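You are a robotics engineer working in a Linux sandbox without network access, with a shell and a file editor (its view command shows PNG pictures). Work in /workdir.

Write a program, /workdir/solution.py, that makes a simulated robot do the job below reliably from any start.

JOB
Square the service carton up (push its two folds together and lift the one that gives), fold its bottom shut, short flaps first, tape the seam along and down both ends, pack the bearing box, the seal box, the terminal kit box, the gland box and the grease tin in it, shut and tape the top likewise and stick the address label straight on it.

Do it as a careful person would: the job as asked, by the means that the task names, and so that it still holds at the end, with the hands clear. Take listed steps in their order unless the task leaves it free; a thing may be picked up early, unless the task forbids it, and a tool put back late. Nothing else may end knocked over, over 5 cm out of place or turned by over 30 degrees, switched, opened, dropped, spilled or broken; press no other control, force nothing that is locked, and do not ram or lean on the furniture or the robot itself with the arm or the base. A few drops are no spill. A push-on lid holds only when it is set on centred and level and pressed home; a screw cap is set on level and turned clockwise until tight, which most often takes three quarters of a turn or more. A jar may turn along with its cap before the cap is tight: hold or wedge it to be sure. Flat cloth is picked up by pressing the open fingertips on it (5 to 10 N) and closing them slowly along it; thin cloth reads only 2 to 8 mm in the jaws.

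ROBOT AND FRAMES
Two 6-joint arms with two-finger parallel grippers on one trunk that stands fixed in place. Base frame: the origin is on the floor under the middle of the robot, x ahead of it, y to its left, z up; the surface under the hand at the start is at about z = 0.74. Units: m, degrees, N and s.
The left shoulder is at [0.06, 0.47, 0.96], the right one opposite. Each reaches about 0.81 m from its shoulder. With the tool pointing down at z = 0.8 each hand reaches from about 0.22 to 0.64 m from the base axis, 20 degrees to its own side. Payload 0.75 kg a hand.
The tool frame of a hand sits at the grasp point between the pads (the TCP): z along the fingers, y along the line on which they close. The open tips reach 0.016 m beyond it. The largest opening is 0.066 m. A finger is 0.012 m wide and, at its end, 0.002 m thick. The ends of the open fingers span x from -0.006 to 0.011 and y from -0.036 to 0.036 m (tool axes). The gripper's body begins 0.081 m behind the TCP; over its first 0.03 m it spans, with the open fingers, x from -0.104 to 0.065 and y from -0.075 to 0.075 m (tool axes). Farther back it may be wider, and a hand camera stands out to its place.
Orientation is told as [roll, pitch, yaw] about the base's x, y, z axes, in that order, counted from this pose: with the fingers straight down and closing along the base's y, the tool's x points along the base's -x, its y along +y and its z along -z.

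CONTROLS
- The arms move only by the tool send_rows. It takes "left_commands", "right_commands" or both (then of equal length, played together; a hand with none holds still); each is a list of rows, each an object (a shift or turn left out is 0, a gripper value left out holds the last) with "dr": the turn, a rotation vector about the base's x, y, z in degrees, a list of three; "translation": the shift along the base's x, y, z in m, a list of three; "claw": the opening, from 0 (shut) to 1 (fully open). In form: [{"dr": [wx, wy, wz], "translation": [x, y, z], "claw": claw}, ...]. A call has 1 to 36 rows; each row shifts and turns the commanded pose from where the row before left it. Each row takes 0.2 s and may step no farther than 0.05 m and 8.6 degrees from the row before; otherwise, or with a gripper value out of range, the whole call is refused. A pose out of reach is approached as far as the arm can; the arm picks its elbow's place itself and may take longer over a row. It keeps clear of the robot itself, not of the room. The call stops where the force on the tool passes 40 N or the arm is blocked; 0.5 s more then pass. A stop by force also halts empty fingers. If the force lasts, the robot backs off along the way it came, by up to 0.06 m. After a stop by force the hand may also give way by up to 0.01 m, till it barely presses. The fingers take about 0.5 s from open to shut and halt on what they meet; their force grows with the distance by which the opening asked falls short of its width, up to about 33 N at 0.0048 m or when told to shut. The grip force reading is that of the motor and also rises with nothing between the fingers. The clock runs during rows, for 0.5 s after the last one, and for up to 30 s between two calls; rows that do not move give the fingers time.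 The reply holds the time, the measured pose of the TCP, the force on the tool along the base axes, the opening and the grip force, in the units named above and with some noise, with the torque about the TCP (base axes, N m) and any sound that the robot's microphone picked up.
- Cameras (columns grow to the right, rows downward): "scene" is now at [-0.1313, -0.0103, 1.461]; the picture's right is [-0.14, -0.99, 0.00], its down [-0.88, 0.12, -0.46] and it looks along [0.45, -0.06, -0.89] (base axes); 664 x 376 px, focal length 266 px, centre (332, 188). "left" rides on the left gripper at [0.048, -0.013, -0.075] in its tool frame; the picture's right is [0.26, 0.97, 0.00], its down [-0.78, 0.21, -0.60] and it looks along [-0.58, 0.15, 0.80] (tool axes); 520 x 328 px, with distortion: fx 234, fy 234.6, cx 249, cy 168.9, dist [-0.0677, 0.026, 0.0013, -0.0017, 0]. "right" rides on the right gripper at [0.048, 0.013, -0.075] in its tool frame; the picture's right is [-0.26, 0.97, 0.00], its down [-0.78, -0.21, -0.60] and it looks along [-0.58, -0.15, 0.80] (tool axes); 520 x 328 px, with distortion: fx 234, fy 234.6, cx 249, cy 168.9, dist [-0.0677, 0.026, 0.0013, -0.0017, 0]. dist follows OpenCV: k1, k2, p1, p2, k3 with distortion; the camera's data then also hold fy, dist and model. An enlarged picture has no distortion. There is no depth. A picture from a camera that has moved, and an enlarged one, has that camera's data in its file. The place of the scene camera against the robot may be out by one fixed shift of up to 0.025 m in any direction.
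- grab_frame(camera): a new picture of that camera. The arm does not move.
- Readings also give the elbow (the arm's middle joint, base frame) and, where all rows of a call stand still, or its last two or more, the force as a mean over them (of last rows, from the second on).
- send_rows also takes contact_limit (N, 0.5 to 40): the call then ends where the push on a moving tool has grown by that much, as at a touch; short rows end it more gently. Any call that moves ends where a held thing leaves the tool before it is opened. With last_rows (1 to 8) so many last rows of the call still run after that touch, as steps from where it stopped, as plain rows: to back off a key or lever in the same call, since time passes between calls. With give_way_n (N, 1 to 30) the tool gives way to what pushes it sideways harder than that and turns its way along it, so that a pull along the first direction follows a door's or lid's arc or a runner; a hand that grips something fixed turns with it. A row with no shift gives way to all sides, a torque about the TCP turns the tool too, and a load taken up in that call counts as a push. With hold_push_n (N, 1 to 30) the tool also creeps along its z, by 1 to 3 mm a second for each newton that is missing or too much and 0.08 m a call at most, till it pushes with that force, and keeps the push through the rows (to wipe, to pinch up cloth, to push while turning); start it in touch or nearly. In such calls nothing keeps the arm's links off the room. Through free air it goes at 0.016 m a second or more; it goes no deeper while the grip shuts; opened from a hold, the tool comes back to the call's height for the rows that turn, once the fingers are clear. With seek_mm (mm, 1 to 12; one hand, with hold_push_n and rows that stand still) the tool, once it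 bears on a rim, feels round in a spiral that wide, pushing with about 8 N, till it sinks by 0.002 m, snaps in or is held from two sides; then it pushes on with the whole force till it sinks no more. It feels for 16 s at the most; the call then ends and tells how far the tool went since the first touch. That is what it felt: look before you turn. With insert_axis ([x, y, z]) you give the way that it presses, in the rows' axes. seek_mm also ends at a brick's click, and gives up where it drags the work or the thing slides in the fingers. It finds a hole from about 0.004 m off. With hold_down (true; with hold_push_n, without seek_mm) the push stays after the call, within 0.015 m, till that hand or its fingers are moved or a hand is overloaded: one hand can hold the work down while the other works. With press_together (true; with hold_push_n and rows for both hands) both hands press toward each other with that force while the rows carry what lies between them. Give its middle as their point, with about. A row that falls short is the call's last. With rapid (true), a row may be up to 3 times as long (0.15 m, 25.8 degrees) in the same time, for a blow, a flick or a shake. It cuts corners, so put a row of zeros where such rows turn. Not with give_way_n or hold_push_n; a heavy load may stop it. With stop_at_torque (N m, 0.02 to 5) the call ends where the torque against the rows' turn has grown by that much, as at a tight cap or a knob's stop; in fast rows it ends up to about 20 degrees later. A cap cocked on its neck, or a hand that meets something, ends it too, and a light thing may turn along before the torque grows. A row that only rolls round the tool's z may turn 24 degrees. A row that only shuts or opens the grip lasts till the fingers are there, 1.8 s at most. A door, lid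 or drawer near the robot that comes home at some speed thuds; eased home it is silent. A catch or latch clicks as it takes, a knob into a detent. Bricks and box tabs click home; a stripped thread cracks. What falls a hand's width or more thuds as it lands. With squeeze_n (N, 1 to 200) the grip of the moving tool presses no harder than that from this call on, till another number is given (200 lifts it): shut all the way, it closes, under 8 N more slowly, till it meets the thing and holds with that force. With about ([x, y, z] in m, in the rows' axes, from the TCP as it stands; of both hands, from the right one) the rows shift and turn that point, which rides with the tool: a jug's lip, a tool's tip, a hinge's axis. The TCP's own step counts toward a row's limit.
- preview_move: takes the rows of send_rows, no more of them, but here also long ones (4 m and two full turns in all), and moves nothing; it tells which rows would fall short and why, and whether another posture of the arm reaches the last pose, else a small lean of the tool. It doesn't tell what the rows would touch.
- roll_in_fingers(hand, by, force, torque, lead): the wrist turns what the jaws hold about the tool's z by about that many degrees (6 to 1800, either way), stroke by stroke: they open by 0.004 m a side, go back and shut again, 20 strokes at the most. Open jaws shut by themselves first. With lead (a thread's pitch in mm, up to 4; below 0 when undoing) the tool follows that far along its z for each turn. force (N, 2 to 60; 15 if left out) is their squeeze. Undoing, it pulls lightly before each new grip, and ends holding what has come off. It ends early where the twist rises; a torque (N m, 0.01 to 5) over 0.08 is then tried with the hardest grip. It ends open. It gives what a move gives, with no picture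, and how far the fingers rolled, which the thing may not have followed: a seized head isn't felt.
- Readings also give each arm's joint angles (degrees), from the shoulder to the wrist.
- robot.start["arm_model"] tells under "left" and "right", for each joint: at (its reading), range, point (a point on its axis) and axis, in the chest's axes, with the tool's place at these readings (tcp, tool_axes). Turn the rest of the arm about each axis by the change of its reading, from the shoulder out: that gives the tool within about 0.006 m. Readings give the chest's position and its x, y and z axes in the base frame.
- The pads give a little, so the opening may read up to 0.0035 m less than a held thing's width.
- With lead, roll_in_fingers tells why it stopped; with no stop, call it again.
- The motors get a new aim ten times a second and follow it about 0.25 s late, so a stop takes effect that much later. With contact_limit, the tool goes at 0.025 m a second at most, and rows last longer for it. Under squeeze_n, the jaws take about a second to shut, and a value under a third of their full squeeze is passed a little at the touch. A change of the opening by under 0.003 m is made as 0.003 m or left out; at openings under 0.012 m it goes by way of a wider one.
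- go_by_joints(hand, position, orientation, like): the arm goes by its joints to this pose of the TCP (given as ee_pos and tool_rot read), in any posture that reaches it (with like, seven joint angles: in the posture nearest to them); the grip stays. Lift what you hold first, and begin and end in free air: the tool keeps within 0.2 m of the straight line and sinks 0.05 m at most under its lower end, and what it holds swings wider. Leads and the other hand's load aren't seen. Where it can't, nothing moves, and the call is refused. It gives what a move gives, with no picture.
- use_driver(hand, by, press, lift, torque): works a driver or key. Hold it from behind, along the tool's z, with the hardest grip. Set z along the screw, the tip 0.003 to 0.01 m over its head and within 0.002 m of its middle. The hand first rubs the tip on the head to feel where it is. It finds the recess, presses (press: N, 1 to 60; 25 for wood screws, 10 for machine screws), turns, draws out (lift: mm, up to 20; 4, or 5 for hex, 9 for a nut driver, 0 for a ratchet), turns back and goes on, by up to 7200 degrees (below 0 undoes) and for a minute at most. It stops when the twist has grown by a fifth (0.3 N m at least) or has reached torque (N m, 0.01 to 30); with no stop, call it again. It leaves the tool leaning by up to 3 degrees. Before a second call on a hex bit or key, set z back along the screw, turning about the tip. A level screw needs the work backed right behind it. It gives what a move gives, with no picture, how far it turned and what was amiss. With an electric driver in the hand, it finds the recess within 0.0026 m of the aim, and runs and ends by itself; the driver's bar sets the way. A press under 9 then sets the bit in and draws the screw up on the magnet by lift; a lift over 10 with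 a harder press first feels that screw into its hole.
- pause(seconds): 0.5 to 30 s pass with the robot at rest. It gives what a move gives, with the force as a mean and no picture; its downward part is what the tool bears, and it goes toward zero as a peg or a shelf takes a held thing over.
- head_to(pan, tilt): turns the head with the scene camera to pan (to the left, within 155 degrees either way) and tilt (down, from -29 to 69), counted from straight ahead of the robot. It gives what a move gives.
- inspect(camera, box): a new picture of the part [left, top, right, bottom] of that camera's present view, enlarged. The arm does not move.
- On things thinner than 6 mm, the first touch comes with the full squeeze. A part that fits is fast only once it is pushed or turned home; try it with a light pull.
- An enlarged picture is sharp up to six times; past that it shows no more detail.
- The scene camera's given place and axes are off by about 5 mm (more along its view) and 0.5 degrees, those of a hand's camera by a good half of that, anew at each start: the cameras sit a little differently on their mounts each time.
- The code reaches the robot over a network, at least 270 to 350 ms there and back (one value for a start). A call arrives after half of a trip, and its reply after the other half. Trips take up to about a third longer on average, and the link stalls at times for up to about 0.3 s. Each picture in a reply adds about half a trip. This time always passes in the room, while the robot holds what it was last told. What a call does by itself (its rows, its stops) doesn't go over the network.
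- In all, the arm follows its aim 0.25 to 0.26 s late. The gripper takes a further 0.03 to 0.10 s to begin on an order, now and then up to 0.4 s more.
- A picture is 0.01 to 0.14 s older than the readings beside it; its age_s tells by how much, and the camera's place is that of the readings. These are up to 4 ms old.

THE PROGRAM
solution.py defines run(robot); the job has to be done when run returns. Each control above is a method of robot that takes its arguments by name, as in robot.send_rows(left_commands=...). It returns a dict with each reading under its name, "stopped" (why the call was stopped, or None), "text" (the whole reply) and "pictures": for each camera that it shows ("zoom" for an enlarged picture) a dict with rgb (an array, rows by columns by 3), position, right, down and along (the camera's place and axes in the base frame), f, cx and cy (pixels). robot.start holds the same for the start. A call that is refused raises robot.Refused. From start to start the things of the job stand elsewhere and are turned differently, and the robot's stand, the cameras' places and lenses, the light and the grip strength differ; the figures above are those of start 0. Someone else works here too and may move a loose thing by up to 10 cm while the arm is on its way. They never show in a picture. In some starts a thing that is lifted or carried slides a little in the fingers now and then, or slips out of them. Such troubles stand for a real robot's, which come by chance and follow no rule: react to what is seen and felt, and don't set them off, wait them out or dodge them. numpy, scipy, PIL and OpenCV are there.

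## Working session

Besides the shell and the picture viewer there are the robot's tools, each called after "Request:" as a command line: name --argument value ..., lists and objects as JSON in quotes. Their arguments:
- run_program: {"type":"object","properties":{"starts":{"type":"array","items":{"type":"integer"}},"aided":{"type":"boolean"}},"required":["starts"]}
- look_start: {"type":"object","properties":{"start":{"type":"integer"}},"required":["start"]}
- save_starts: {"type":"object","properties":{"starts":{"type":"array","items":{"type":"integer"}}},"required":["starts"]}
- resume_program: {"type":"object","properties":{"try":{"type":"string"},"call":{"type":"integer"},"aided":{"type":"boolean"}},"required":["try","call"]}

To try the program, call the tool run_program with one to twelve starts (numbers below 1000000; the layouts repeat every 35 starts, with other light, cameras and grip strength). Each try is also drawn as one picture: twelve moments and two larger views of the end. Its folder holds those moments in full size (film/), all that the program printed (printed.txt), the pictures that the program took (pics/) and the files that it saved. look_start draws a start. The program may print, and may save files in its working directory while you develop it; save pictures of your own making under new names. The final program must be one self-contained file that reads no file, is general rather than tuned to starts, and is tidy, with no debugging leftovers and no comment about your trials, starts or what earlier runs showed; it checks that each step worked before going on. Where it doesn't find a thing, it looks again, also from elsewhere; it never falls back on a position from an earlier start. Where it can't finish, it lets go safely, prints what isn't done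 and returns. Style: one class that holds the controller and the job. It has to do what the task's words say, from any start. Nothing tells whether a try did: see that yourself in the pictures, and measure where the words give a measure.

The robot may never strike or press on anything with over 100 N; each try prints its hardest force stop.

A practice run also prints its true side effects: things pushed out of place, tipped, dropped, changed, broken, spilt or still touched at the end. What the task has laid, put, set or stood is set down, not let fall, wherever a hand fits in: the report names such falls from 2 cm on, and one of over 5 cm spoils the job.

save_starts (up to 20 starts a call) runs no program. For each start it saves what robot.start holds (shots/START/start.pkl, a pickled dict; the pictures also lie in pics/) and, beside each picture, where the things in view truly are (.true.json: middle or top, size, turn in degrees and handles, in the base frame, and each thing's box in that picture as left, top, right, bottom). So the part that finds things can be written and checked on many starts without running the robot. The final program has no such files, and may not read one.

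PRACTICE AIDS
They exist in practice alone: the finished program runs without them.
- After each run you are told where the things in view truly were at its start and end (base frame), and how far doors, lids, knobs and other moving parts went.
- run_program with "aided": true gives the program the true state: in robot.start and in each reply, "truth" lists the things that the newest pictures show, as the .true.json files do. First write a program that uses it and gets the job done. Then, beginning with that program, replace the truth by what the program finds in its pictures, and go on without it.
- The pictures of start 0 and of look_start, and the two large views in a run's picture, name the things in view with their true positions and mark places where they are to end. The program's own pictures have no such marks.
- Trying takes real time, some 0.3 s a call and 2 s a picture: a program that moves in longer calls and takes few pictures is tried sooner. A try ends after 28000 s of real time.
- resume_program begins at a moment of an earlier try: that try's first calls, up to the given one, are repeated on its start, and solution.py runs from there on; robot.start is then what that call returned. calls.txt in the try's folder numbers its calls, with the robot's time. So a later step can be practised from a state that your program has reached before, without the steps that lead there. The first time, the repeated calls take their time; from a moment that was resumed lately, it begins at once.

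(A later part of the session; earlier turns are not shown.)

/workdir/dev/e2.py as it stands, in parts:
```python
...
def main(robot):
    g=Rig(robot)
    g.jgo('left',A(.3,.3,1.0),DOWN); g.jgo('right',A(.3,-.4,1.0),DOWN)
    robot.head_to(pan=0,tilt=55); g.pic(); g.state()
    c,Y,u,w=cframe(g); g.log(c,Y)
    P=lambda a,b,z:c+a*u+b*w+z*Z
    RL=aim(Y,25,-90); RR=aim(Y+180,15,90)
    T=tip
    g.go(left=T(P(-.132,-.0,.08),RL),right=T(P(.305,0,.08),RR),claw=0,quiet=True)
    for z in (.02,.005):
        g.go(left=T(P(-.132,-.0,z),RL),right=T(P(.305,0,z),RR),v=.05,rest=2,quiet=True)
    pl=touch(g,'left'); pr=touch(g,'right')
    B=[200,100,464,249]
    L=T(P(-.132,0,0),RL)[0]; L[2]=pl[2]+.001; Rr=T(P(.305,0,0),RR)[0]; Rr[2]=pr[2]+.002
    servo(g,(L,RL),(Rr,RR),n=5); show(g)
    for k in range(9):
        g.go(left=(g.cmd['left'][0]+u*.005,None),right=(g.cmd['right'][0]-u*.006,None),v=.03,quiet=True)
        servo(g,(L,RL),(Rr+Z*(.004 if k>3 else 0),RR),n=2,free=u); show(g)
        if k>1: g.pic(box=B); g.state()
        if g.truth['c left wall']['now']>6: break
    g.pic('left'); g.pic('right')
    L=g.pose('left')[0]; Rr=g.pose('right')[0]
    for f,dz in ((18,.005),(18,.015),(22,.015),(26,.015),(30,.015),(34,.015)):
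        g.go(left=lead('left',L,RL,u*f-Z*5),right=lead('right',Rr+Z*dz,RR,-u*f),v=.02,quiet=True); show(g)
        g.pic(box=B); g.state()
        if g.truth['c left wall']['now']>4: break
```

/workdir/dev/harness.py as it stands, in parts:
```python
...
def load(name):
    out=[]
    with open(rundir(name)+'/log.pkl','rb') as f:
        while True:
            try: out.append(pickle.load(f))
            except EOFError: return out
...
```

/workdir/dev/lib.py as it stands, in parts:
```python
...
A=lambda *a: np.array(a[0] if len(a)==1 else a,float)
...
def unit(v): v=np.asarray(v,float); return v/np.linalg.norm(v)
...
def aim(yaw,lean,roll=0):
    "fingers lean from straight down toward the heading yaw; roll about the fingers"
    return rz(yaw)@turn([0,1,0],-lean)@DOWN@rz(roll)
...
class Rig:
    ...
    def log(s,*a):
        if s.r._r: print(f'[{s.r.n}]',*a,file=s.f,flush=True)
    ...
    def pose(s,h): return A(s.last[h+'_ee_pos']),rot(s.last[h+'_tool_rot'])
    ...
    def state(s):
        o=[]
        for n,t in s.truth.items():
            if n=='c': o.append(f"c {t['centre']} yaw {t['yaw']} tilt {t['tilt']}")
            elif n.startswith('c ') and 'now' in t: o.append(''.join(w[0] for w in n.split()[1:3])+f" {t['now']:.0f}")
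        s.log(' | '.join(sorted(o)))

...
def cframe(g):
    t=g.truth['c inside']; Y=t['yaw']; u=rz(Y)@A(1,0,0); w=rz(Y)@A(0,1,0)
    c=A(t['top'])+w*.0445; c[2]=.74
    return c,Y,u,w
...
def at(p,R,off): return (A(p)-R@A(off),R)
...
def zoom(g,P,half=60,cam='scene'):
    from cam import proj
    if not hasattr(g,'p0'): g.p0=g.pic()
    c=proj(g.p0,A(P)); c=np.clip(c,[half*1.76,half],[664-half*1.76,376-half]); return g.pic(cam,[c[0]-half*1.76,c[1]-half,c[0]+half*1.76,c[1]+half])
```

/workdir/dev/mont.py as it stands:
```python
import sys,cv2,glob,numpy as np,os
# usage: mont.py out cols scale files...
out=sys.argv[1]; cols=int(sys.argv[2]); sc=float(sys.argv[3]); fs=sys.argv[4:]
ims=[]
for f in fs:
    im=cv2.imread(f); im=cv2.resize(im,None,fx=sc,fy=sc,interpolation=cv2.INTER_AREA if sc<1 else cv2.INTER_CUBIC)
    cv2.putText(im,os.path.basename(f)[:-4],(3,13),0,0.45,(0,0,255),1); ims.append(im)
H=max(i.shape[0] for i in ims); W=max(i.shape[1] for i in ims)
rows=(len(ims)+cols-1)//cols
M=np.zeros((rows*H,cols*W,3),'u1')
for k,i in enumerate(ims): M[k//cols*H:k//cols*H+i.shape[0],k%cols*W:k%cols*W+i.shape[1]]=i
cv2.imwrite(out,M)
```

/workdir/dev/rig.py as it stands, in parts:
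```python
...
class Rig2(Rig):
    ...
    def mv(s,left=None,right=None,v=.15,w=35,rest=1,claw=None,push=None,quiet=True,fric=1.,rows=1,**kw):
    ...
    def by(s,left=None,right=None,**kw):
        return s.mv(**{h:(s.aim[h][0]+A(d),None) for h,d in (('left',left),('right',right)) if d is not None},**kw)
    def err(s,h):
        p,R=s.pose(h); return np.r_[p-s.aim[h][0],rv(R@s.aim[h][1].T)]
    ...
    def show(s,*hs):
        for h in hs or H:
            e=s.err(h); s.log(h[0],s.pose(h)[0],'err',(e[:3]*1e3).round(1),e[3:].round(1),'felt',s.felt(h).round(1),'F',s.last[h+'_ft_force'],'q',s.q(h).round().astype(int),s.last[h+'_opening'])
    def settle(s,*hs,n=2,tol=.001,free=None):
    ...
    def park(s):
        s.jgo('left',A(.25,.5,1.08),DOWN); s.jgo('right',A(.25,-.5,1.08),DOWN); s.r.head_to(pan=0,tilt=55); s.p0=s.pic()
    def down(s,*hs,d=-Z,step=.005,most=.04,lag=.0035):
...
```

```bash
cd /workdir; cat dev/lib.py; cat dev/harness.py; cat dev/mk.py; cat dev/last.sh
```

```text
import numpy as np, json, sys
from scipy.spatial.transform import Rotation as Rot
np.set_printoptions(precision=4,suppress=True,linewidth=200)
A=lambda *a: np.array(a[0] if len(a)==1 else a,float)
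DOWN=np.diag([-1.,1,-1]); H=('left','right')
def unit(v): v=np.asarray(v,float); return v/np.linalg.norm(v)
def rot(rpy): return Rot.from_euler('xyz',rpy,degrees=True).as_matrix()@DOWN
def rpy(R): return Rot.from_matrix(R@DOWN).as_euler('xyz',degrees=True)
def turn(axis,deg): return Rot.from_rotvec(unit(axis)*np.radians(deg)).as_matrix()
def rz(d): return turn([0,0,1],d)
def rv(R): return Rot.from_matrix(R).as_rotvec(degrees=True)
def frame(z,y=None,x=None):
    z=unit(z)
    if y is not None: x=unit(np.cross(y,z))
    else: x=unit(np.asarray(x)-z*(z@np.asarray(x)))
    return np.stack([x,np.cross(z,x),z],1)
def aim(yaw,lean,roll=0):
    "fingers lean from straight down toward the heading yaw; roll about the fingers"
    return rz(yaw)@turn([0,1,0],-lean)@DOWN@rz(roll)
LO=A(-175,-104,2,-175,-105,-175); HI=A(175,70,178,175,126,175)
def fk(h,q,links=False):
    s=1 if h=='right' else -1
    R=rz(s*q[0]); p0=A(.06,-.47*s,.96)
    R=R@turn([0,1,0],q[1]); p1=p0+R@A(.06,0,.3)
    R=R@turn([0,1,0],q[2]); p2=p1+R@A(0,0,.3)
    R=R@rz(s*q[3])@turn([0,1,0],q[4])@rz(s*q[5]); p3=p2+R@A(0,0,.1998)
    return (p0,p1,p2,p3,R) if links else (p3,R)
def ik(h,p,R,flip=False):
    s=1 if h=='right' else -1
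    w=p-R[:,2]*.1998-A(.06,-.47*s,.96); a=np.hypot(.06,.3); off=np.degrees(np.arctan2(.06,.3))
    r=np.hypot(w[0],w[1]); d=np.linalg.norm(w); c=(d*d-a*a-.09)/(2*a*.3)
    if abs(c)>1: return None
    e=np.arccos(c); q1=np.degrees(np.arctan2(w[1],w[0]))
    q2=np.degrees(np.arctan2(r,w[2])-np.arctan2(.3*np.sin(e),a+.3*np.cos(e)))-off; q3=np.degrees(e)+off
    M=(rz(q1)@turn([0,1,0],q2+q3)).T@R
    q4,q5,q6=Rot.from_matrix(M).as_euler('ZYZ',degrees=True)
    if flip: q4,q5,q6=(q4+360)%360-180,-q5,(q6+360)%360-180
    return A(s*q1,q2,q3,s*q4,q5,s*q6)
class Rig:
    def __init__(s,robot):
        s.r=robot; s.last=robot.start; s.truth={}
        s.cmd={h:s.pose(h) for h in H}; s.f=open('dbg.txt','w') if robot._r else sys.stdout; s.note(robot.start)
    def log(s,*a):
        if s.r._r: print(f'[{s.r.n}]',*a,file=s.f,flush=True)
    def note(s,r):
        if 'left_ee_pos' in r: s.last=r
        for t in r.get('truth',[]) or []: s.truth[t['name'].replace('service carton','c').strip()]=t
        return r
    def pose(s,h): return A(s.last[h+'_ee_pos']),rot(s.last[h+'_tool_rot'])
    def q(s,h): return A(s.last[h+'_joint angles'])[[0,1,3,4,5,6]]
    def go(s,left=None,right=None,v=0.15,w=35,rest=1,claw=None,quiet=False,**kw):
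        "left/right: a pose or a list of poses (same count)"
        W={h:([x] if isinstance(x,tuple) else list(x)) for h,x in (('left',left),('right',right)) if x is not None}
        cur={h:s.cmd[h] for h in W}; rows={h:[] for h in W}; poses={h:[] for h in W}
        for k in range(max(map(len,W.values()))):
            T={h:W[h][min(k,len(W[h])-1)] for h in W}
            T={h:(A(T[h][0]),cur[h][1] if T[h][1] is None else T[h][1]) for h in W}
            D={h:(T[h][0]-cur[h][0],rv(T[h][1]@cur[h][1].T)) for h in W}
            n=max(1,int(np.ceil(max(max(np.linalg.norm(d)/v,np.linalg.norm(a)/w) for d,a in D.values())/.2-1e-6)))
            for h in W:
                for i in range(n):
                    rows[h].append({'translation':[float(x) for x in D[h][0]/n],'dr':[float(x) for x in D[h][1]/n]})
                    poses[h].append((cur[h][0]+D[h][0]*(i+1)/n,Rot.from_rotvec(D[h][1]*(i+1)/n,degrees=True).as_matrix()@cur[h][1]))
                cur[h]=T[h]
        for h in W:
            rows[h]+=[{} for _ in range(rest)]; poses[h]+=[cur[h]]*rest
            c=claw.get(h) if isinstance(claw,dict) else claw
            if c is not None: rows[h][0]['claw']=float(c)
        N=len(rows[h])
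        for i in range(0,N,36):
            r=s.note(s.r.send_rows(**{h+'_commands':rows[h][i:i+36] for h in W},**kw))
            for h in W: s.cmd[h]=poses[h][min(i+36,N)-1]
            if r['stopped']:
                s.log('STOPPED',r['stopped'][:90])
                for h in W: s.cmd[h]=s.pose(h)
                break
        if not quiet:
            for h in W:
                p,R=s.pose(h)
                s.log(h[0],'cmd',cur[h][0],'err',((p-cur[h][0])*1e3).round(1),rv(R@cur[h][1].T).round(1),'F',r[h+'_ft_force'],'q',s.q(h).round().astype(int),'op',r[h+'_opening'])
        extra=[l for l in r['text'].split('\n') if not l.startswith(('stopped','stops so far','t:','left_','right_','chest','head','left joints','right joints'))]
        if extra: s.log(extra)
        return r
    def grip(s,h,claw,**kw):
        r=s.note(s.r.send_rows(**{h+'_commands':[{'claw':float(claw)},{}]},**kw)); s.log('grip',h,claw,r[h+'_opening'],r[h+'_gripper_force'],r['stopped']); return r
    def jgo(s,h,p,R,flip=False):
        q=ik(h,A(p),R,flip); kw={}
        if q is not None: kw['like']=[float(x) for x in np.insert(q,2,0)]
        r=s.note(s.r.go_by_joints(hand=h,position=[float(x) for x in p],orientation=[float(x) for x in rpy(R)],**kw)); s.cmd[h]=(A(p),R)
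        pp,RR=s.pose(h); s.log('jgo',h,A(p),'err',((pp-A(p))*1e3).round(1),rv(RR@R.T).round(1),s.q(h).round(),r['stopped']); return r
    def pic(s,cam='scene',box=None):
        r=s.note(s.r.inspect(camera=cam,box=[int(b) for b in box]) if box is not None else s.r.grab_frame(camera=cam)); return next(iter(r['pictures'].values()))
    def state(s):
        o=[]
        for n,t in s.truth.items():
            if n=='c': o.append(f"c {t['centre']} yaw {t['yaw']} tilt {t['tilt']}")
            elif n.startswith('c ') and 'now' in t: o.append(''.join(w[0] for w in n.split()[1:3])+f" {t['now']:.0f}")
        s.log(' | '.join(sorted(o)))

Z=A(0,0,1)
def tip(p,R): return (A(p)-R[:,2]*.016,R)
def cframe(g):
    t=g.truth['c inside']; Y=t['yaw']; u=rz(Y)@A(1,0,0); w=rz(Y)@A(0,1,0)
    c=A(t['top'])+w*.0445; c[2]=.74
    return c,Y,u,w
def touch(g,h,d=-Z,step=.004,most=.04,keep=.002):
    "step along d until the tool stops following"
    p=g.pose(h)[0]; stalls=0
    for i in range(int(most/step)):
        g.go(**{h:(g.cmd[h][0]+d*step,None)},v=.03,quiet=True); n=g.pose(h)[0]; m=(n-p)@d; p=n
        if m<step*.35:
            g.log('touch',h,p,'err',((p-g.cmd[h][0])*1e3).round(1),g.last[h+'_ft_force'],i); return p
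def at(p,R,off): return (A(p)-R@A(off),R)
def jac(h,q):
    p,R=fk(h,q); J=np.zeros((6,6))
    for i in range(6):
        d=np.array(q,float); d[i]+=1e-3; p2,R2=fk(h,d); J[:3,i]=(p2-p)/np.radians(1e-3); J[3:,i]=rv(R2@R.T)/1e-3
    return J
def servo(g,left=None,right=None,n=3,tol=.0007,free=None,v=.05,gain=.8):
    "correct the command until the reading is at the pose; free: direction not corrected"
    T={h:x for h,x in (('left',left),('right',right)) if x is not None}
    for i in range(n):
        C={}; worst=0
        for h,(p,R) in T.items():
            pp,RR=g.pose(h); e=p-pp; a=rv(R@RR.T)
            if free is not None: e=e-free*(e@free)
            worst=max(worst,np.linalg.norm(e)); C[h]=(g.cmd[h][0]+gain*e,Rot.from_rotvec(gain*a,degrees=True).as_matrix()@g.cmd[h][1])
        if worst<tol: break
        g.go(**C,v=v,quiet=True)
def show(g,*hs):
    for h in hs or H:
        p,R=g.pose(h); g.log(h[0],p,rpy(R).round(1),'err',((p-g.cmd[h][0])*1e3).round(1),rv(R@g.cmd[h][1].T).round(1),'F',g.last[h+'_ft_force'],'q',g.q(h).round().astype(int),g.last[h+'_opening'])
KJ=A(78,180,180,50,50,20); SAG=A(0,.55,.35,0,0,0)
def lead(h,p,R,F=(0,0,0),M=(0,0,0)):
    "command that holds the pose while the hand exerts F, M"
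    q=ik(h,A(p),R); return fk(h,q-SAG+np.degrees(jac(h,q).T@np.r_[F,M]/KJ))
def tstate(g,n):
    t=g.truth[n]; g.log(n,t['centre'],t.get('size'),'yaw',t['yaw'],'tilt',t['tilt'],t.get('foot_top_z'),t.get('handles',''),{k:v for k,v in t.items() if k not in('name','centre','size','yaw','tilt','foot_top_z','handles')})
def zoom(g,P,half=60,cam='scene'):
    from cam import proj
    if not hasattr(g,'p0'): g.p0=g.pic()
    c=proj(g.p0,A(P)); c=np.clip(c,[half*1.76,half],[664-half*1.76,376-half]); return g.pic(cam,[c[0]-half*1.76,c[1]-half,c[0]+half*1.76,c[1]+half])
"""Development only: records every call, and replays the first calls of an earlier try."""
import pickle, os, sys, numpy as np, cv2, json
class Mismatch(BaseException): pass
def pack(r):
    if not isinstance(r,dict): return r
    r=dict(r); P={}
    for c,p in r.get('pictures',{}).items():
        p=dict(p); p['rgb']=cv2.imencode('.png',np.ascontiguousarray(p['rgb']),[cv2.IMWRITE_PNG_COMPRESSION,1])[1].tobytes(); P[c]=p
    r['pictures']=P; return r
def unpack(r):
    if not isinstance(r,dict): return r
    r=dict(r); P={}
    for c,p in r.get('pictures',{}).items():
        p=dict(p); p['rgb']=cv2.imdecode(np.frombuffer(p['rgb'],'u1'),1); P[c]=p
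    r['pictures']=P; return r
def rundir(name):
    name=str(name)
    if os.path.isdir(name): return name
    import glob
    g=glob.glob('/workdir/runs/%s*'%(name.zfill(3)+'_' if name.isdigit() else name)); return sorted(g)[0]
def load(name):
    out=[]
    with open(rundir(name)+'/log.pkl','rb') as f:
        while True:
            try: out.append(pickle.load(f))
            except EOFError: return out
def same(a,b):
    if isinstance(a,dict): return isinstance(b,dict) and a.keys()==b.keys() and all(same(a[k],b[k]) for k in a)
    if isinstance(a,(list,tuple,np.ndarray)): return isinstance(b,(list,tuple,np.ndarray)) and len(a)==len(b) and all(same(x,y) for x,y in zip(a,b))
    if isinstance(a,(float,np.floating)): return abs(a-b)<2e-5
    return a==b
class OffRefused(Exception): pass
class Rec:
    def __init__(s,robot,replay=None,upto=0,strict=True):
        s._r=robot; s.n=0; s._log=load(replay) if replay else None; s._upto=upto if replay else 0; s._strict=strict
        s.Refused=robot.Refused if robot else OffRefused
        s._f=open('log.pkl','wb') if robot else None
        first=s._log[0] if replay else ('start',{},pack(robot.start))
        s.start=unpack(first[2]); s._w(first)
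    def _w(s,e):
        if s._f: pickle.dump(e,s._f); s._f.flush()
    def __getattr__(s,name):
        def call(**kw):
            s.n+=1
            if s.n<=s._upto:
                if s.n>=len(s._log): raise Mismatch(s.n-1,'end of log')
                e=s._log[s.n]
                if e[0]!=name or (s._strict and not same(e[1],kw)): raise Mismatch(s.n-1,name,e[0])
                s._w(e)
                if isinstance(e[2],str): raise s.Refused(e[2])
                return unpack(e[2])
            try: r=getattr(s._r,name)(**kw)
            except s._r.Refused as x:
                s._w((name,kw,str(x))); raise
            s._w((name,kw,pack(r))); return r
        return call
"""mk.py exp.py [try]: writes solution.py for an experiment; with a try, finds the call to resume from."""
import sys,os,io,contextlib
sys.path.insert(0,'/workdir/dev'); import harness
src=open(sys.argv[1]).read(); rep=None; upto=0
if len(sys.argv)>2:
    rep=os.path.basename(harness.rundir(sys.argv[2])); g={'__name__':'x'}; exec(compile(src,sys.argv[1],'exec'),g)
    R=harness.Rec(None,rep,10**9)
    try: g['main'](R); upto=R.n
    except harness.Mismatch as m: upto=m.args[0]; print(m.args)
    if len(sys.argv)>3: upto=min(upto,int(sys.argv[3]))
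    print('resume',rep,upto)
open('/workdir/solution.py','w').write("import sys; sys.path.insert(0,'/workdir/dev'); import harness\n"+src+f"\n\ndef run(robot):\n    main(harness.Rec(robot,{rep!r},{upto}))\n")
#!/bin/bash
# last.sh [npics] [cols] [scale] [tail lines]: montage of the newest try's last pictures, and its log
d=$(ls -d /workdir/runs/*/ | sort -V | tail -1); echo $d
tail -n ${4:-40} $d/dbg.txt | cut -c1-230
[ "${1:-6}" != 0 ] && python3 /workdir/dev/mont.py /workdir/dev/v.png ${2:-3} ${3:-0.8} $(ls $d/pics/*.png | sort -V | tail -${1:-6})
true
```

```bash
cd /workdir; cat dev/e8.py; echo ------; cat dev/e7.py; echo -----; cat dev/e6.py; cat dev/cam.py; cat dev/mont.py; ls -la tools_truth.py; head -50 tools_truth.py
```

```text
from rig import *
HOVER=.0065
def square(g,over=125):
    c,Y,u,w=cframe(g); P=lambda a,b,z:c+a*u+b*w+z*Z
    RL=aim(Y,22,0); RR=aim(Y+180,22,90); op=.03
    low=A(0,-np.sign(RR[2,1])*op/2,.016); T=tip
    g.mv(left=T(P(-.133,0,.12),RL),right=at(P(.302,0,.12),RR,low),claw={'left':.4,'right':op/.066})
    g.mv(left=T(P(-.133,0,.008),RL),right=at(P(.302,0,.008),RR,low),v=.08)
    g.down(*H)
    g.by(left=-Z*.003,right=Z*HOVER); g.settle('right'); g.show()
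    for k in range(9):
        g.by(right=-u*.004,v=.03); g.settle('right',n=1,free=u)
        if g.err('right')[:3]@u>.005: break
    g.show()
    for h in H: g.aim[h]=g.pose(h)
    g.mv(push={'left':u*15-Z*10,'right':-u*15},rows=4,fric=0)
    def look(): g.show(); zoom(g,P(.05,0,.05),70); g.state()
    p0=g.aim['right'][0]; fold=lambda t:.17*(u*np.cos(np.radians(t))+Z*np.sin(np.radians(t)))
    l0=g.aim['left'][0]+RL[:,2]*.016
    def step(t,f,shift=0,lean=22,lift=0,ld=10,dz=0,down=0,left=True):
        d=-unit(u*.24+fold(t)); kw={}
        if left: kw=dict(left=T(l0+u*shift+Z*lift,aim(Y,lean,0)))
        g.mv(right=(p0+fold(t)-fold(2)+u*shift-Z*dz,None),push={'left':(u*f*(-d@u)-Z*ld)*left,'right':d*f-Z*down},rows=4,v=.05,**kw)
    step(7,17); look(); step(13,14); look()
    step(20,10); step(30,7); step(42,5,lean=25); step(55,4,lean=30); look()
    step(60,4,lean=32,lift=.005,ld=0); step(68,3,.035,38,.007,0); step(77,3,.07,45,.009,0); step(86,3,.10,50,.010,0); look()
    step(88,2,.10,50,.010,0,dz=.008,down=6); look()
    g.mv(left=[T(l0+u*.07+Z*.03,aim(Y,50,0)),T(l0-u*.06+Z*.1,aim(Y,50,0))],push={'left':Z*0}); look()
    for t,dn in ((97,6),(106,5),(115,3),(over,2)): step(t,1.5,.1,dz=.008,down=dn,left=False); look()
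    for t in (115,105,95): step(t,0,.1,dz=.006,left=False)
    look(); g.by(right=u*.02+Z*.01); g.by(right=u*.03+Z*.04); look()
def main(robot):
    g=Rig2(robot); g.park(); g.state(); square(g)
------
from rig import *
X=A(1,0,0); Yv=A(0,1,0)
GRIP=A(-.043,-.017,-.001); Q=A(.15,-.058,-.029); ROLLER=A(.142,-.051,0)
def gunR(yaw,pitch,roll): return rz(yaw)@turn(Yv,pitch)@turn(X,roll)
def hand(G,pt,at): return (A(at)+G@(GRIP-pt),G@DOWN)
def pickgun(g):
    t=g.truth['red tape gun']; y=t['yaw']; G=rz(y); c=A(t['centre']); p,R=hand(G,0*X,c)
    g.mv(right=(p+Z*.08,R),claw=.75); g.mv(right=(p+Z*.035,R)); g.settle('right'); g.mv(right=(p,R),v=.05); g.settle('right'); g.grip('right',0); g.show('right')
    q=c+G@Q
    for s0,s1 in ((0,.4),(.4,.8)):
        g.wt['right']=2
        g.mv(right=[hand(gunR(y-20*s,45*s,90*s),Q,q) for s in np.linspace(s0,s1,6)[1:]],w=25); g.show('right'); zoom(g,q,50); tstate(g,'red tape gun')
    g.wt['right']=4; g.load['right']=A(-.06,.02,0)
    g.mv(right=hand(gunR(y-20,45,90),Q,q+Z*.06),w=25); g.show('right'); zoom(g,q,50); tstate(g,'red tape gun'); g.log('want',g.pose('right')[0]-g.pose('right')[1]@DOWN@GRIP)
def main(robot):
    g=Rig2(robot); g.park(); g.state(); c,Y,u,w=cframe(g)
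    pickgun(g); g.pic('right')
    G=gunR(0,45,90); a=A(.53,-.13,.766); t=-X
    g.mv(left=tip(A(.44,.1,.85),aim(-60,25,0)),right=hand(G,ROLLER,a+Z*.06),claw={'left':0})
    g.mv(left=tip(A(.44,.1,.742),aim(-60,25,0)),right=hand(G,ROLLER,a+Z*.015),v=.05); g.show(); tstate(g,'red tape gun')
    for k in range(4):
        g.by(right=-Z*.008,v=.03); g.show('right')
    zoom(g,a,40); g.pic('right'); tstate(g,'red tape gun')
    for k in range(3):
        g.by(right=t*.04,v=.04); g.show('right')
    zoom(g,a+t*.06,40); g.pic('right'); tstate(g,'red tape gun')
    g.by(right=Z*.04,v=.04); g.show('right'); zoom(g,a+t*.06,40); g.pic('right'); tstate(g,'red tape gun')
    lookat(g,'left',A(.47,-.13,.78),A(.45,.02,.86)); g.pic('left')
    g.by(right=Z*.04,v=.04); g.show('right'); g.pic('left')
    g.mv(right=hand(gunR(0,80,90),ROLLER,a+t*.12+Z*.06),w=20); g.show('right'); g.pic('left')
-----
from rig import *
def crack(g):
    g.park(); g.state()
    c,Y,u,w=cframe(g); P=lambda a,b,z:c+a*u+b*w+z*Z
    RL=aim(Y,22,0); RR=aim(Y+180,22,0); T=tip
    g.mv(left=T(P(-.133,0,.12),RL),right=T(P(.304,-.01,.12),RR),claw=.3)
    g.mv(left=T(P(-.133,0,.008),RL),right=T(P(.304,-.01,.008),RR),v=.08,quiet=False)
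    g.down(*H)
    g.by(left=-Z*.003,right=Z*.003); g.settle('right'); g.show()
    for k in range(9):
        g.by(right=-u*.004,v=.03); g.settle('right',n=1,free=u)
        if g.err('right')[:3]@u>.005: break
    g.show()
    for h in H: g.aim[h]=g.pose(h)
    g.mv(push={'left':u*15-Z*10,'right':-u*15},rows=4,fric=0)
    return c,Y,u,w,P
def main(robot):
    g=Rig2(robot); c,Y,u,w,P=crack(g)
    def look(): g.show(); zoom(g,P(.05,0,.05),70); g.state()
    p0=g.aim['right'][0]; fold=lambda t:.17*(u*np.cos(np.radians(t))+Z*np.sin(np.radians(t)))
    for t,f in ((6,16),(12,14),(20,10),(30,7),(42,5),(55,4)):
        d=-unit(u*.24+fold(t))
        g.mv(right=(p0+fold(t)-fold(2),None),push={'left':u*f-Z*10,'right':d*f},rows=4,v=.04); look()
    g.mv(right=(g.aim['right'][0]+u*.02-Z*.012,None),push={'left':-Z*10,'right':Z*0},v=.02); look()
    g.mv(right=(g.aim['right'][0]+u*.03-Z*.012,None),v=.02); look()
    g.mv(right=(g.aim['right'][0]+u*.04,None),v=.02); look(); robot.pause(seconds=10); look()
import numpy as np,cv2,json
def loadpic(f):
    p={k:(np.array(v) if isinstance(v,list) else v) for k,v in json.load(open(f[:-4]+'.json')).items()}; p['rgb']=cv2.imread(f)[:,:,::-1].copy(); return p
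def proj(p,P):
    P=np.asarray(P,float)-p['position']; d=P@p['along']; x=P@p['right']/d; y=P@p['down']/d
    if p.get('dist') is not None:
        k1,k2,p1,p2,k3=p['dist']; r=x*x+y*y; g=1+k1*r+k2*r*r+k3*r**3
        x,y=x*g+2*p1*x*y+p2*(r+2*x*x),y*g+p1*(r+2*y*y)+2*p2*x*y
    return np.stack([p['cx']+p['f']*x,p['cy']+p.get('fy',p['f'])*y],-1)
def ray(p,uv):
    K=np.array([[p['f'],0,p['cx']],[0,p.get('fy',p['f']),p['cy']],[0,0,1.]])
    x=cv2.undistortPoints(np.array(uv,float).reshape(-1,1,2),K,np.array(p['dist'],float) if p.get('dist') is not None else None).reshape(-1,2)
    return (x[:,:1]*p['right']+x[:,1:]*p['down']+p['along']).squeeze()
def onz(p,uv,z):
    d=ray(p,uv); return p['position']+d*((z-p['position'][2])/d[...,2])[...,None]
def top(p,c,yaw,z,sx,sy,res,grid=0.02):
    u=np.arange(-sx,sx,res); v=np.arange(sy,-sy,-res); U,V=np.meshgrid(u,v); a=np.radians(yaw)
    P=np.stack([c[0]+U*np.cos(a)-V*np.sin(a),c[1]+U*np.sin(a)+V*np.cos(a),np.full_like(U,z)],-1)
    m=proj(p,P).astype('f4'); im=cv2.remap(p['rgb'],m[...,0],m[...,1],cv2.INTER_CUBIC)[:,:,::-1].copy()
    if grid:
        o=im.copy()
        for g in np.arange(-20,21)*grid:
            x=int(round((g+sx)/res)); y=int(round((sy-g)/res))
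            cv2.line(o,(x,0),(x,im.shape[0]),(255,255,0),1); cv2.line(o,(0,y),(im.shape[1],y),(255,255,0),1)
            cv2.putText(im,'%d'%round(g*1e3),(x,10),0,.35,(0,0,255)); cv2.putText(im,'%d'%round(g*1e3),(0,y),0,.35,(0,0,255))
        im=cv2.addWeighted(im,.8,o,.2,0)
    return im
import sys,cv2,glob,numpy as np,os
# usage: mont.py out cols scale files...
out=sys.argv[1]; cols=int(sys.argv[2]); sc=float(sys.argv[3]); fs=sys.argv[4:]
ims=[]
for f in fs:
    im=cv2.imread(f); im=cv2.resize(im,None,fx=sc,fy=sc,interpolation=cv2.INTER_AREA if sc<1 else cv2.INTER_CUBIC)
    cv2.putText(im,os.path.basename(f)[:-4],(3,13),0,0.45,(0,0,255),1); ims.append(im)
H=max(i.shape[0] for i in ims); W=max(i.shape[1] for i in ims)
rows=(len(ims)+cols-1)//cols
M=np.zeros((rows*H,cols*W,3),'u1')
for k,i in enumerate(ims): M[k//cols*H:k//cols*H+i.shape[0],k%cols*W:k%cols*W+i.shape[1]]=i
cv2.imwrite(out,M)
-rw-r--r-- 1 agent agent 469 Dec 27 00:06 tools_truth.py
import json,glob,sys,pickle
import numpy as np
for s in range(25):
    T={}
    for c in ('scene','left','right'):
        try: d=json.load(open(f'shots/{s}/pics/000_{c}.true.json'))
        except: continue
        for t in d['things']: T[t['name']]=t
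    print('---',s)
    for n,t in T.items():
        if 'flap' in n: continue
        print('  ',n,t.get('centre',t.get('top')),t.get('size',''),t.get('yaw',''),t.get('pivot',''),t.get('now',''),t.get('handles',''))
```

Request:
look_start --start 21

```text
t: 0.0
left_ee_pos: [0.394, 0.2561, 1.0557]
left_tool_rot: [0.4, 0.7, -0.2]
left_ft_force: [0.1, 0.8, 0.5]
left_moment: [0.05, 0.04, 0.01]
left_opening: 0.0659
left_gripper_force: 0.1
left_joint angles: [32.6, 7.7, 0.0, 81.1, 0.0, 92.0, 32.4]
left_elbow: [0.144, 0.4161, 1.249]
right_ee_pos: [0.288, -0.0175, 1.0417]
right_tool_rot: [-0.8, 0.4, 0.2]
right_ft_force: [0.2, -0.5, 0.0]
right_moment: [-0.02, 0.01, 0.01]
right_opening: 0.0659
right_gripper_force: 0.0
right_joint angles: [63.3, 34.0, 0.0, 43.2, 0.1, 103.7, 63.0]
right_elbow: [0.158, -0.276, 1.1752]
chest position: [0.0001, -0.0, 0.96]
chest axes: [[1.0, -0.0004, 0.0], [0.0004, 1.0, 0.0], [0.0, 0.0, 1.0]]
head pan, tilt: [4.4, 49.3]
pictures: runs/026_start21/pics/000_scene.png, runs/026_start21/pics/000_right.png, runs/026_start21/pics/000_left.png
```

View /workdir/runs/026_start21/pics/000_scene.png

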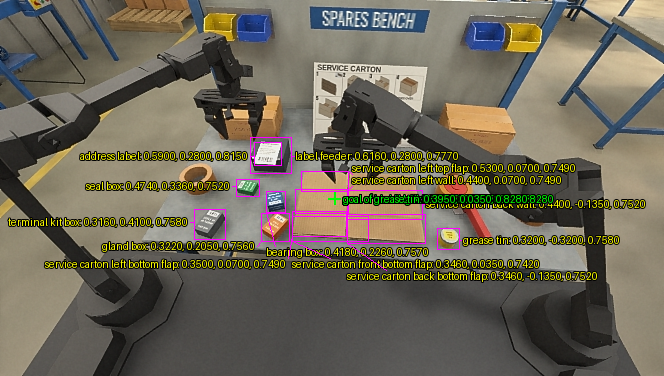

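```bash
cd /workdir; ls runs/026_start21/pics; python3 -c "
import json
d=json.load(open('shots/21/pics/000_scene.true.json'))
for k,v in d.items():
    if k!='things': print(k,v)
for t in d['things']: print(t)
"; ls runs/025_start21; cat runs/025_start21/printed.txt | tail -30
```

```text
000_left.json
000_left.png
000_right.json
000_right.png
000_scene.json
000_scene.png
time_s 0.0
{'name': 'service carton', 'centre': [0.44, 0.035, 0.742], 'size': [0.24, 0.101, 0.004], 'yaw': -90.0, 'tilt': 0, 'foot_top_z': [0.74, 0.743]}
{'name': 'bearing box', 'centre': [0.418, 0.226, 0.757], 'size': [0.052, 0.052, 0.034], 'yaw': -71.0, 'tilt': 0, 'foot_top_z': [0.74, 0.774], 'box': [266, 191, 285, 212]}
{'name': 'service carton inside', 'top': [0.395, 0.035, 0.828], 'size': [0.228, 0.158], 'yaw': -90.0}
{'name': 'seal box', 'centre': [0.474, 0.336, 0.752], 'size': [0.045, 0.06, 0.024], 'yaw': 170.0, 'tilt': 0, 'foot_top_z': [0.74, 0.764], 'box': [236, 179, 259, 196]}
{'name': 'terminal kit box', 'centre': [0.316, 0.41, 0.758], 'size': [0.05, 0.078, 0.036], 'yaw': 76.0, 'tilt': 0, 'foot_top_z': [0.74, 0.776], 'box': [194, 209, 225, 239]}
{'name': 'gland box', 'centre': [0.322, 0.205, 0.756], 'size': [0.048, 0.07, 0.032], 'yaw': 61.0, 'tilt': 0, 'foot_top_z': [0.74, 0.772], 'box': [261, 213, 289, 241]}
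{'name': 'grease tin', 'centre': [0.32, -0.32, 0.758], 'size': [0.051, 0.051, 0.037], 'yaw': -90.0, 'tilt': 0, 'foot_top_z': [0.74, 0.777], 'box': [437, 228, 459, 249]}
{'name': 'address label', 'centre': [0.59, 0.28, 0.815], 'size': [0.076, 0.114, 0.0], 'yaw': -90.0, 'tilt': 0, 'foot_top_z': [0.814, 0.816], 'box': [254, 142, 281, 165]}
{'name': 'service carton front bottom flap', 'centre': [0.346, 0.035, 0.742], 'handles': [[0.311, 0.074, 0.742]], 'moves': 'turns', 'axis': [0.0, 1.0, 0.0], 'pivot': [0.389, 0.035, 0.742], 'now': 0.0, 'shut_open': [90.0, 0.0], 'box': [292, 216, 368, 241]}
{'name': 'service carton left bottom flap', 'centre': [0.35, 0.07, 0.749], 'handles': [[0.315, 0.043, 0.75]], 'moves': 'turns', 'axis': [0.0, -1.0, 0.03], 'pivot': [0.393, 0.07, 0.749], 'now': 0.0, 'shut_open': [90.0, 0.0], 'box': [292, 211, 346, 236]}
{'name': 'service carton back bottom flap', 'centre': [0.346, -0.135, 0.752], 'handles': [[0.311, -0.174, 0.752]], 'moves': 'turns', 'axis': [0.0, -1.0, 0.0], 'pivot': [0.389, -0.135, 0.752], 'now': 0.0, 'shut_open': [90.0, 0.0], 'box': [347, 214, 425, 243]}
{'name': 'service carton left wall', 'centre': [0.44, 0.07, 0.749], 'moves': 'turns', 'axis': [-1.0, 0.0, 0.0], 'pivot': [0.44, -0.015, 0.75], 'now': 2.0, 'shut_open': [90.0, 0.0], 'box': [295, 189, 348, 213]}
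{'name': 'service carton back wall', 'centre': [0.44, -0.135, 0.752], 'moves': 'turns', 'axis': [-1.0, 0.0, 0.0], 'pivot': [0.44, -0.255, 0.75], 'now': 178.0, 'shut_open': [90.0, 0.0], 'box': [347, 190, 422, 219]}
{'name': 'label feeder', 'centre': [0.616, 0.28, 0.777], 'size': [0.12, 0.118, 0.075], 'yaw': -90.0, 'tilt': 0, 'foot_top_z': [0.74, 0.815], 'box': [250, 137, 291, 173]}
{'name': 'service carton left top flap', 'centre': [0.53, 0.07, 0.749], 'handles': [[0.565, 0.07, 0.749]], 'moves': 'turns', 'axis': [0.0, 1.0, -0.03], 'pivot': [0.487, 0.07, 0.749], 'now': 0.0, 'shut_open': [90.0, 0.0], 'box': [301, 171, 348, 191]}
{'name': 'service carton front top flap', 'centre': [0.534, 0.035, 0.742], 'handles': [[0.569, 0.035, 0.742]], 'moves': 'turns', 'axis': [0.0, -1.0, 0.0], 'pivot': [0.491, 0.035, 0.742], 'now': 0.0, 'shut_open': [90.0, 0.0]}
calls.txt
dbg.txt
film
film.png
log.pkl
pics
printed.txt
solution.py
```

```bash
cd /workdir; cat > dev/e10.py <<'E'
from rig import *
def square(g,over=125):
    c,Y,u,w=cframe(g); P=lambda a,b,z:c+a*u+b*w+z*Z
    RL=aim(Y,24,0); RR=aim(Y+180,20,90); op=.034
    low=A(0,-np.sign(RR[2,1])*op/2,.016); T=tip
    g.mv(left=T(P(-.136,0,.12),RL),right=at(P(.304,0,.12),RR,low),claw={'left':.3,'right':op/.066})
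    g.mv(left=T(P(-.136,0,.008),RL),right=at(P(.304,0,.008),RR,low),v=.08)
    t0=g.down(*H); g.by(left=-Z*.003)
    fold=lambda t:.17*(u*np.cos(np.radians(t))+Z*np.sin(np.radians(t)))
    def look(): g.show(); zoom(g,P(.05,0,.05),70); g.state()
    def step(t,f,shift=0,lean=24,lift=0,ld=10,dz=0,down=0,left=True):
        d=-unit(u*.24+fold(t)); kw={}
        if left: kw=dict(left=T(l0+u*shift+Z*lift,aim(Y,lean,0)))
        g.mv(right=(p0+fold(t)-fold(2)+u*shift-Z*dz,None),push={'left':(u*f*(-d@u)-Z*ld)*left,'right':d*f-Z*down},rows=4,v=.05,**kw)
    for hover in (.0075,.009,.006):
        g.mv(right=(t0['right'][0]+Z*hover,RR)); g.settle('right'); g.show()
        for k in range(12):
            g.by(right=-u*.004,v=.03); g.settle('right',n=1,free=u)
            if g.err('right')[:3]@u>.005: break
        g.show(); g.log('hover',g.pose('right')[0][2]-t0['right'][0][2])
        for h in H: g.aim[h]=g.pose(h)
        p0=g.aim['right'][0]; l0=g.aim['left'][0]+RL[:,2]*.016
        g.mv(push={'left':u*18-Z*10,'right':-u*18},rows=4,fric=0)
        span=lambda:np.linalg.norm(g.pose('right')[0]-g.pose('left')[0]); s0=span()
        step(7,19); g.log('span',span()-s0); step(13,15); g.log('span',span()-s0); step(20,11); g.log('span',span()-s0); look()
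        if g.truth['c left wall']['now']>10: break
        step(2,8); g.mv(push={'left':-Z*10,'right':Z*0}); g.mv(right=(t0['right'][0]+Z*.02,RR))
    step(30,7); step(42,5,lean=25); step(55,4,lean=30); look()
    step(60,4,lean=32,lift=.005,ld=0); step(68,3,.035,38,.007,0); step(77,3,.07,45,.009,0); step(86,3,.10,50,.010,0); look()
    step(88,2,.10,50,.010,0,dz=.008,down=6); look()
    g.mv(left=[T(l0+u*.07+Z*.03,aim(Y,50,0)),T(l0-u*.06+Z*.1,aim(Y,50,0))],push={'left':Z*0}); look()
    for t,dn in ((97,6),(106,5),(115,3),(over,2)): step(t,1.5,.1,dz=.008,down=dn,left=False); look()
    for t in (115,105,95): step(t,0,.1,dz=.006,left=False)
    look(); g.by(right=u*.02+Z*.01); g.by(right=u*.03+Z*.04); look()
def main(robot):
    g=Rig2(robot); g.park(); g.state(); square(g)
E
python3 dev/mk.py dev/e10.py
```

```text
(no output)
```

Request:
run_program --starts '[21]' --aided true

```text
start 21: the program ran to its end; ended at 162 s after 110 calls; force stops 0; side effects: none; picture: runs/027_start21/film.png
truly, at the start (base frame, m): service carton middle [0.44, 0.035, 0.742], turned -90.0 degrees; bearing box middle [0.418, 0.226, 0.757], turned -71.0 degrees; service carton inside top [0.395, 0.035, 0.828], turned -90.0 degrees; seal box middle [0.474, 0.336, 0.752], turned 170.0 degrees; terminal kit box middle [0.316, 0.41, 0.758], turned 76.0 degrees; gland box middle [0.322, 0.205, 0.756], turned 61.0 degrees; grease tin middle [0.32, -0.32, 0.758], turned -90.0 degrees; address label middle [0.59, 0.28, 0.815], turned -90.0 degrees; service carton front bottom flap middle [0.346, 0.035, 0.742], turned to 0.0 degrees (shut 90.0, open 0.0); service carton left bottom flap middle [0.35, 0.07, 0.749], turned to 0.0 degrees (shut 90.0, open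 0.0); service carton back bottom flap middle [0.346, -0.135, 0.752], turned to 0.0 degrees (shut 90.0, open 0.0); service carton left wall middle [0.44, 0.07, 0.749], turned to 2.0 degrees (shut 90.0, open 0.0); service carton back wall middle [0.44, -0.135, 0.752], turned to 178.0 degrees (shut 90.0, open 0.0); label feeder middle [0.616, 0.28, 0.777], turned -90.0 degrees; service carton left top flap middle [0.53, 0.07, 0.749], turned to 0.0 degrees (shut 90.0, open 0.0); service carton front top flap middle [0.534, 0.035, 0.742], turned to 0.0 degrees (shut 90.0, open 0.0)
truly, at the end (base frame, m): service carton middle [0.442, 0.042, 0.742], turned -90.0 degrees; bearing box middle [0.416, 0.229, 0.757], turned -73.0 degrees; service carton inside top [0.397, 0.043, 0.828], turned -90.0 degrees; seal box middle [0.474, 0.336, 0.752], turned 170.0 degrees; terminal kit box middle [0.316, 0.41, 0.758], turned 76.0 degrees; gland box middle [0.322, 0.206, 0.756], turned 62.0 degrees; grease tin middle [0.32, -0.32, 0.758], turned -90.0 degrees; address label middle [0.59, 0.28, 0.815], turned -90.0 degrees; label feeder middle [0.616, 0.28, 0.777], turned -90.0 degrees; service carton left wall middle [0.442, 0.077, 0.749], turned to 2.0 degrees (shut 90.0, open 0.0); service carton left top flap middle [0.532, 0.077, 0.749], turned to 0.0 degrees (shut 90.0, open 0.0); service carton left bottom flap middle [0.352, 0.078, 0.749], turned to 0.0 degrees (shut 90.0, open 0.0); service carton back wall middle [0.44, -0.128, 0.752], turned to 178.0 degrees (shut 90.0, open 0.0); service carton right bottom flap middle [0.35, -0.162, 0.745], turned to -0.0 degrees (shut 90.0, open 0.0); service carton back bottom flap middle [0.346, -0.127, 0.752], turned to 0.0 degrees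 (shut 90.0, open 0.0); service carton front top flap middle [0.535, 0.042, 0.742], turned to 0.1 degrees (shut 90.0, open 0.0)
truly, parts that move: service carton front bottom flap turns from 90 (shut) to 0 (open) degrees: 0 at the start, 0 to 0 on the way, 0 at the end; service carton left bottom flap turns from 90 (shut) to 0 (open) degrees: 0 at the start, 0 to 0 on the way, 0 at the end; service carton back bottom flap turns from 90 (shut) to 0 (open) degrees: 0 at the start, 0 to 0 on the way, 0 at the end; service carton left wall turns from 90 (shut) to 0 (open) degrees: 2 at the start, 2 to 2.1 on the way, 2 at the end; service carton back wall turns from 90 (shut) to 0 (open) degrees: 178 at the start, 178 to 178 on the way, 178 at the end; service carton left top flap turns from 90 (shut) to 0 (open) degrees: 0 at the start, 0 to 0 on the way, 0 at the end; service carton front top flap turns from 90 (shut) to 0 (open) degrees: 0 at the start, 0 to 0.1 on the way, 0.1 at the end; service carton back top flap turns from 90 (shut) to 0 (open) degrees: 0 at the start, 0 to 0 on the way, 0 at the end
```

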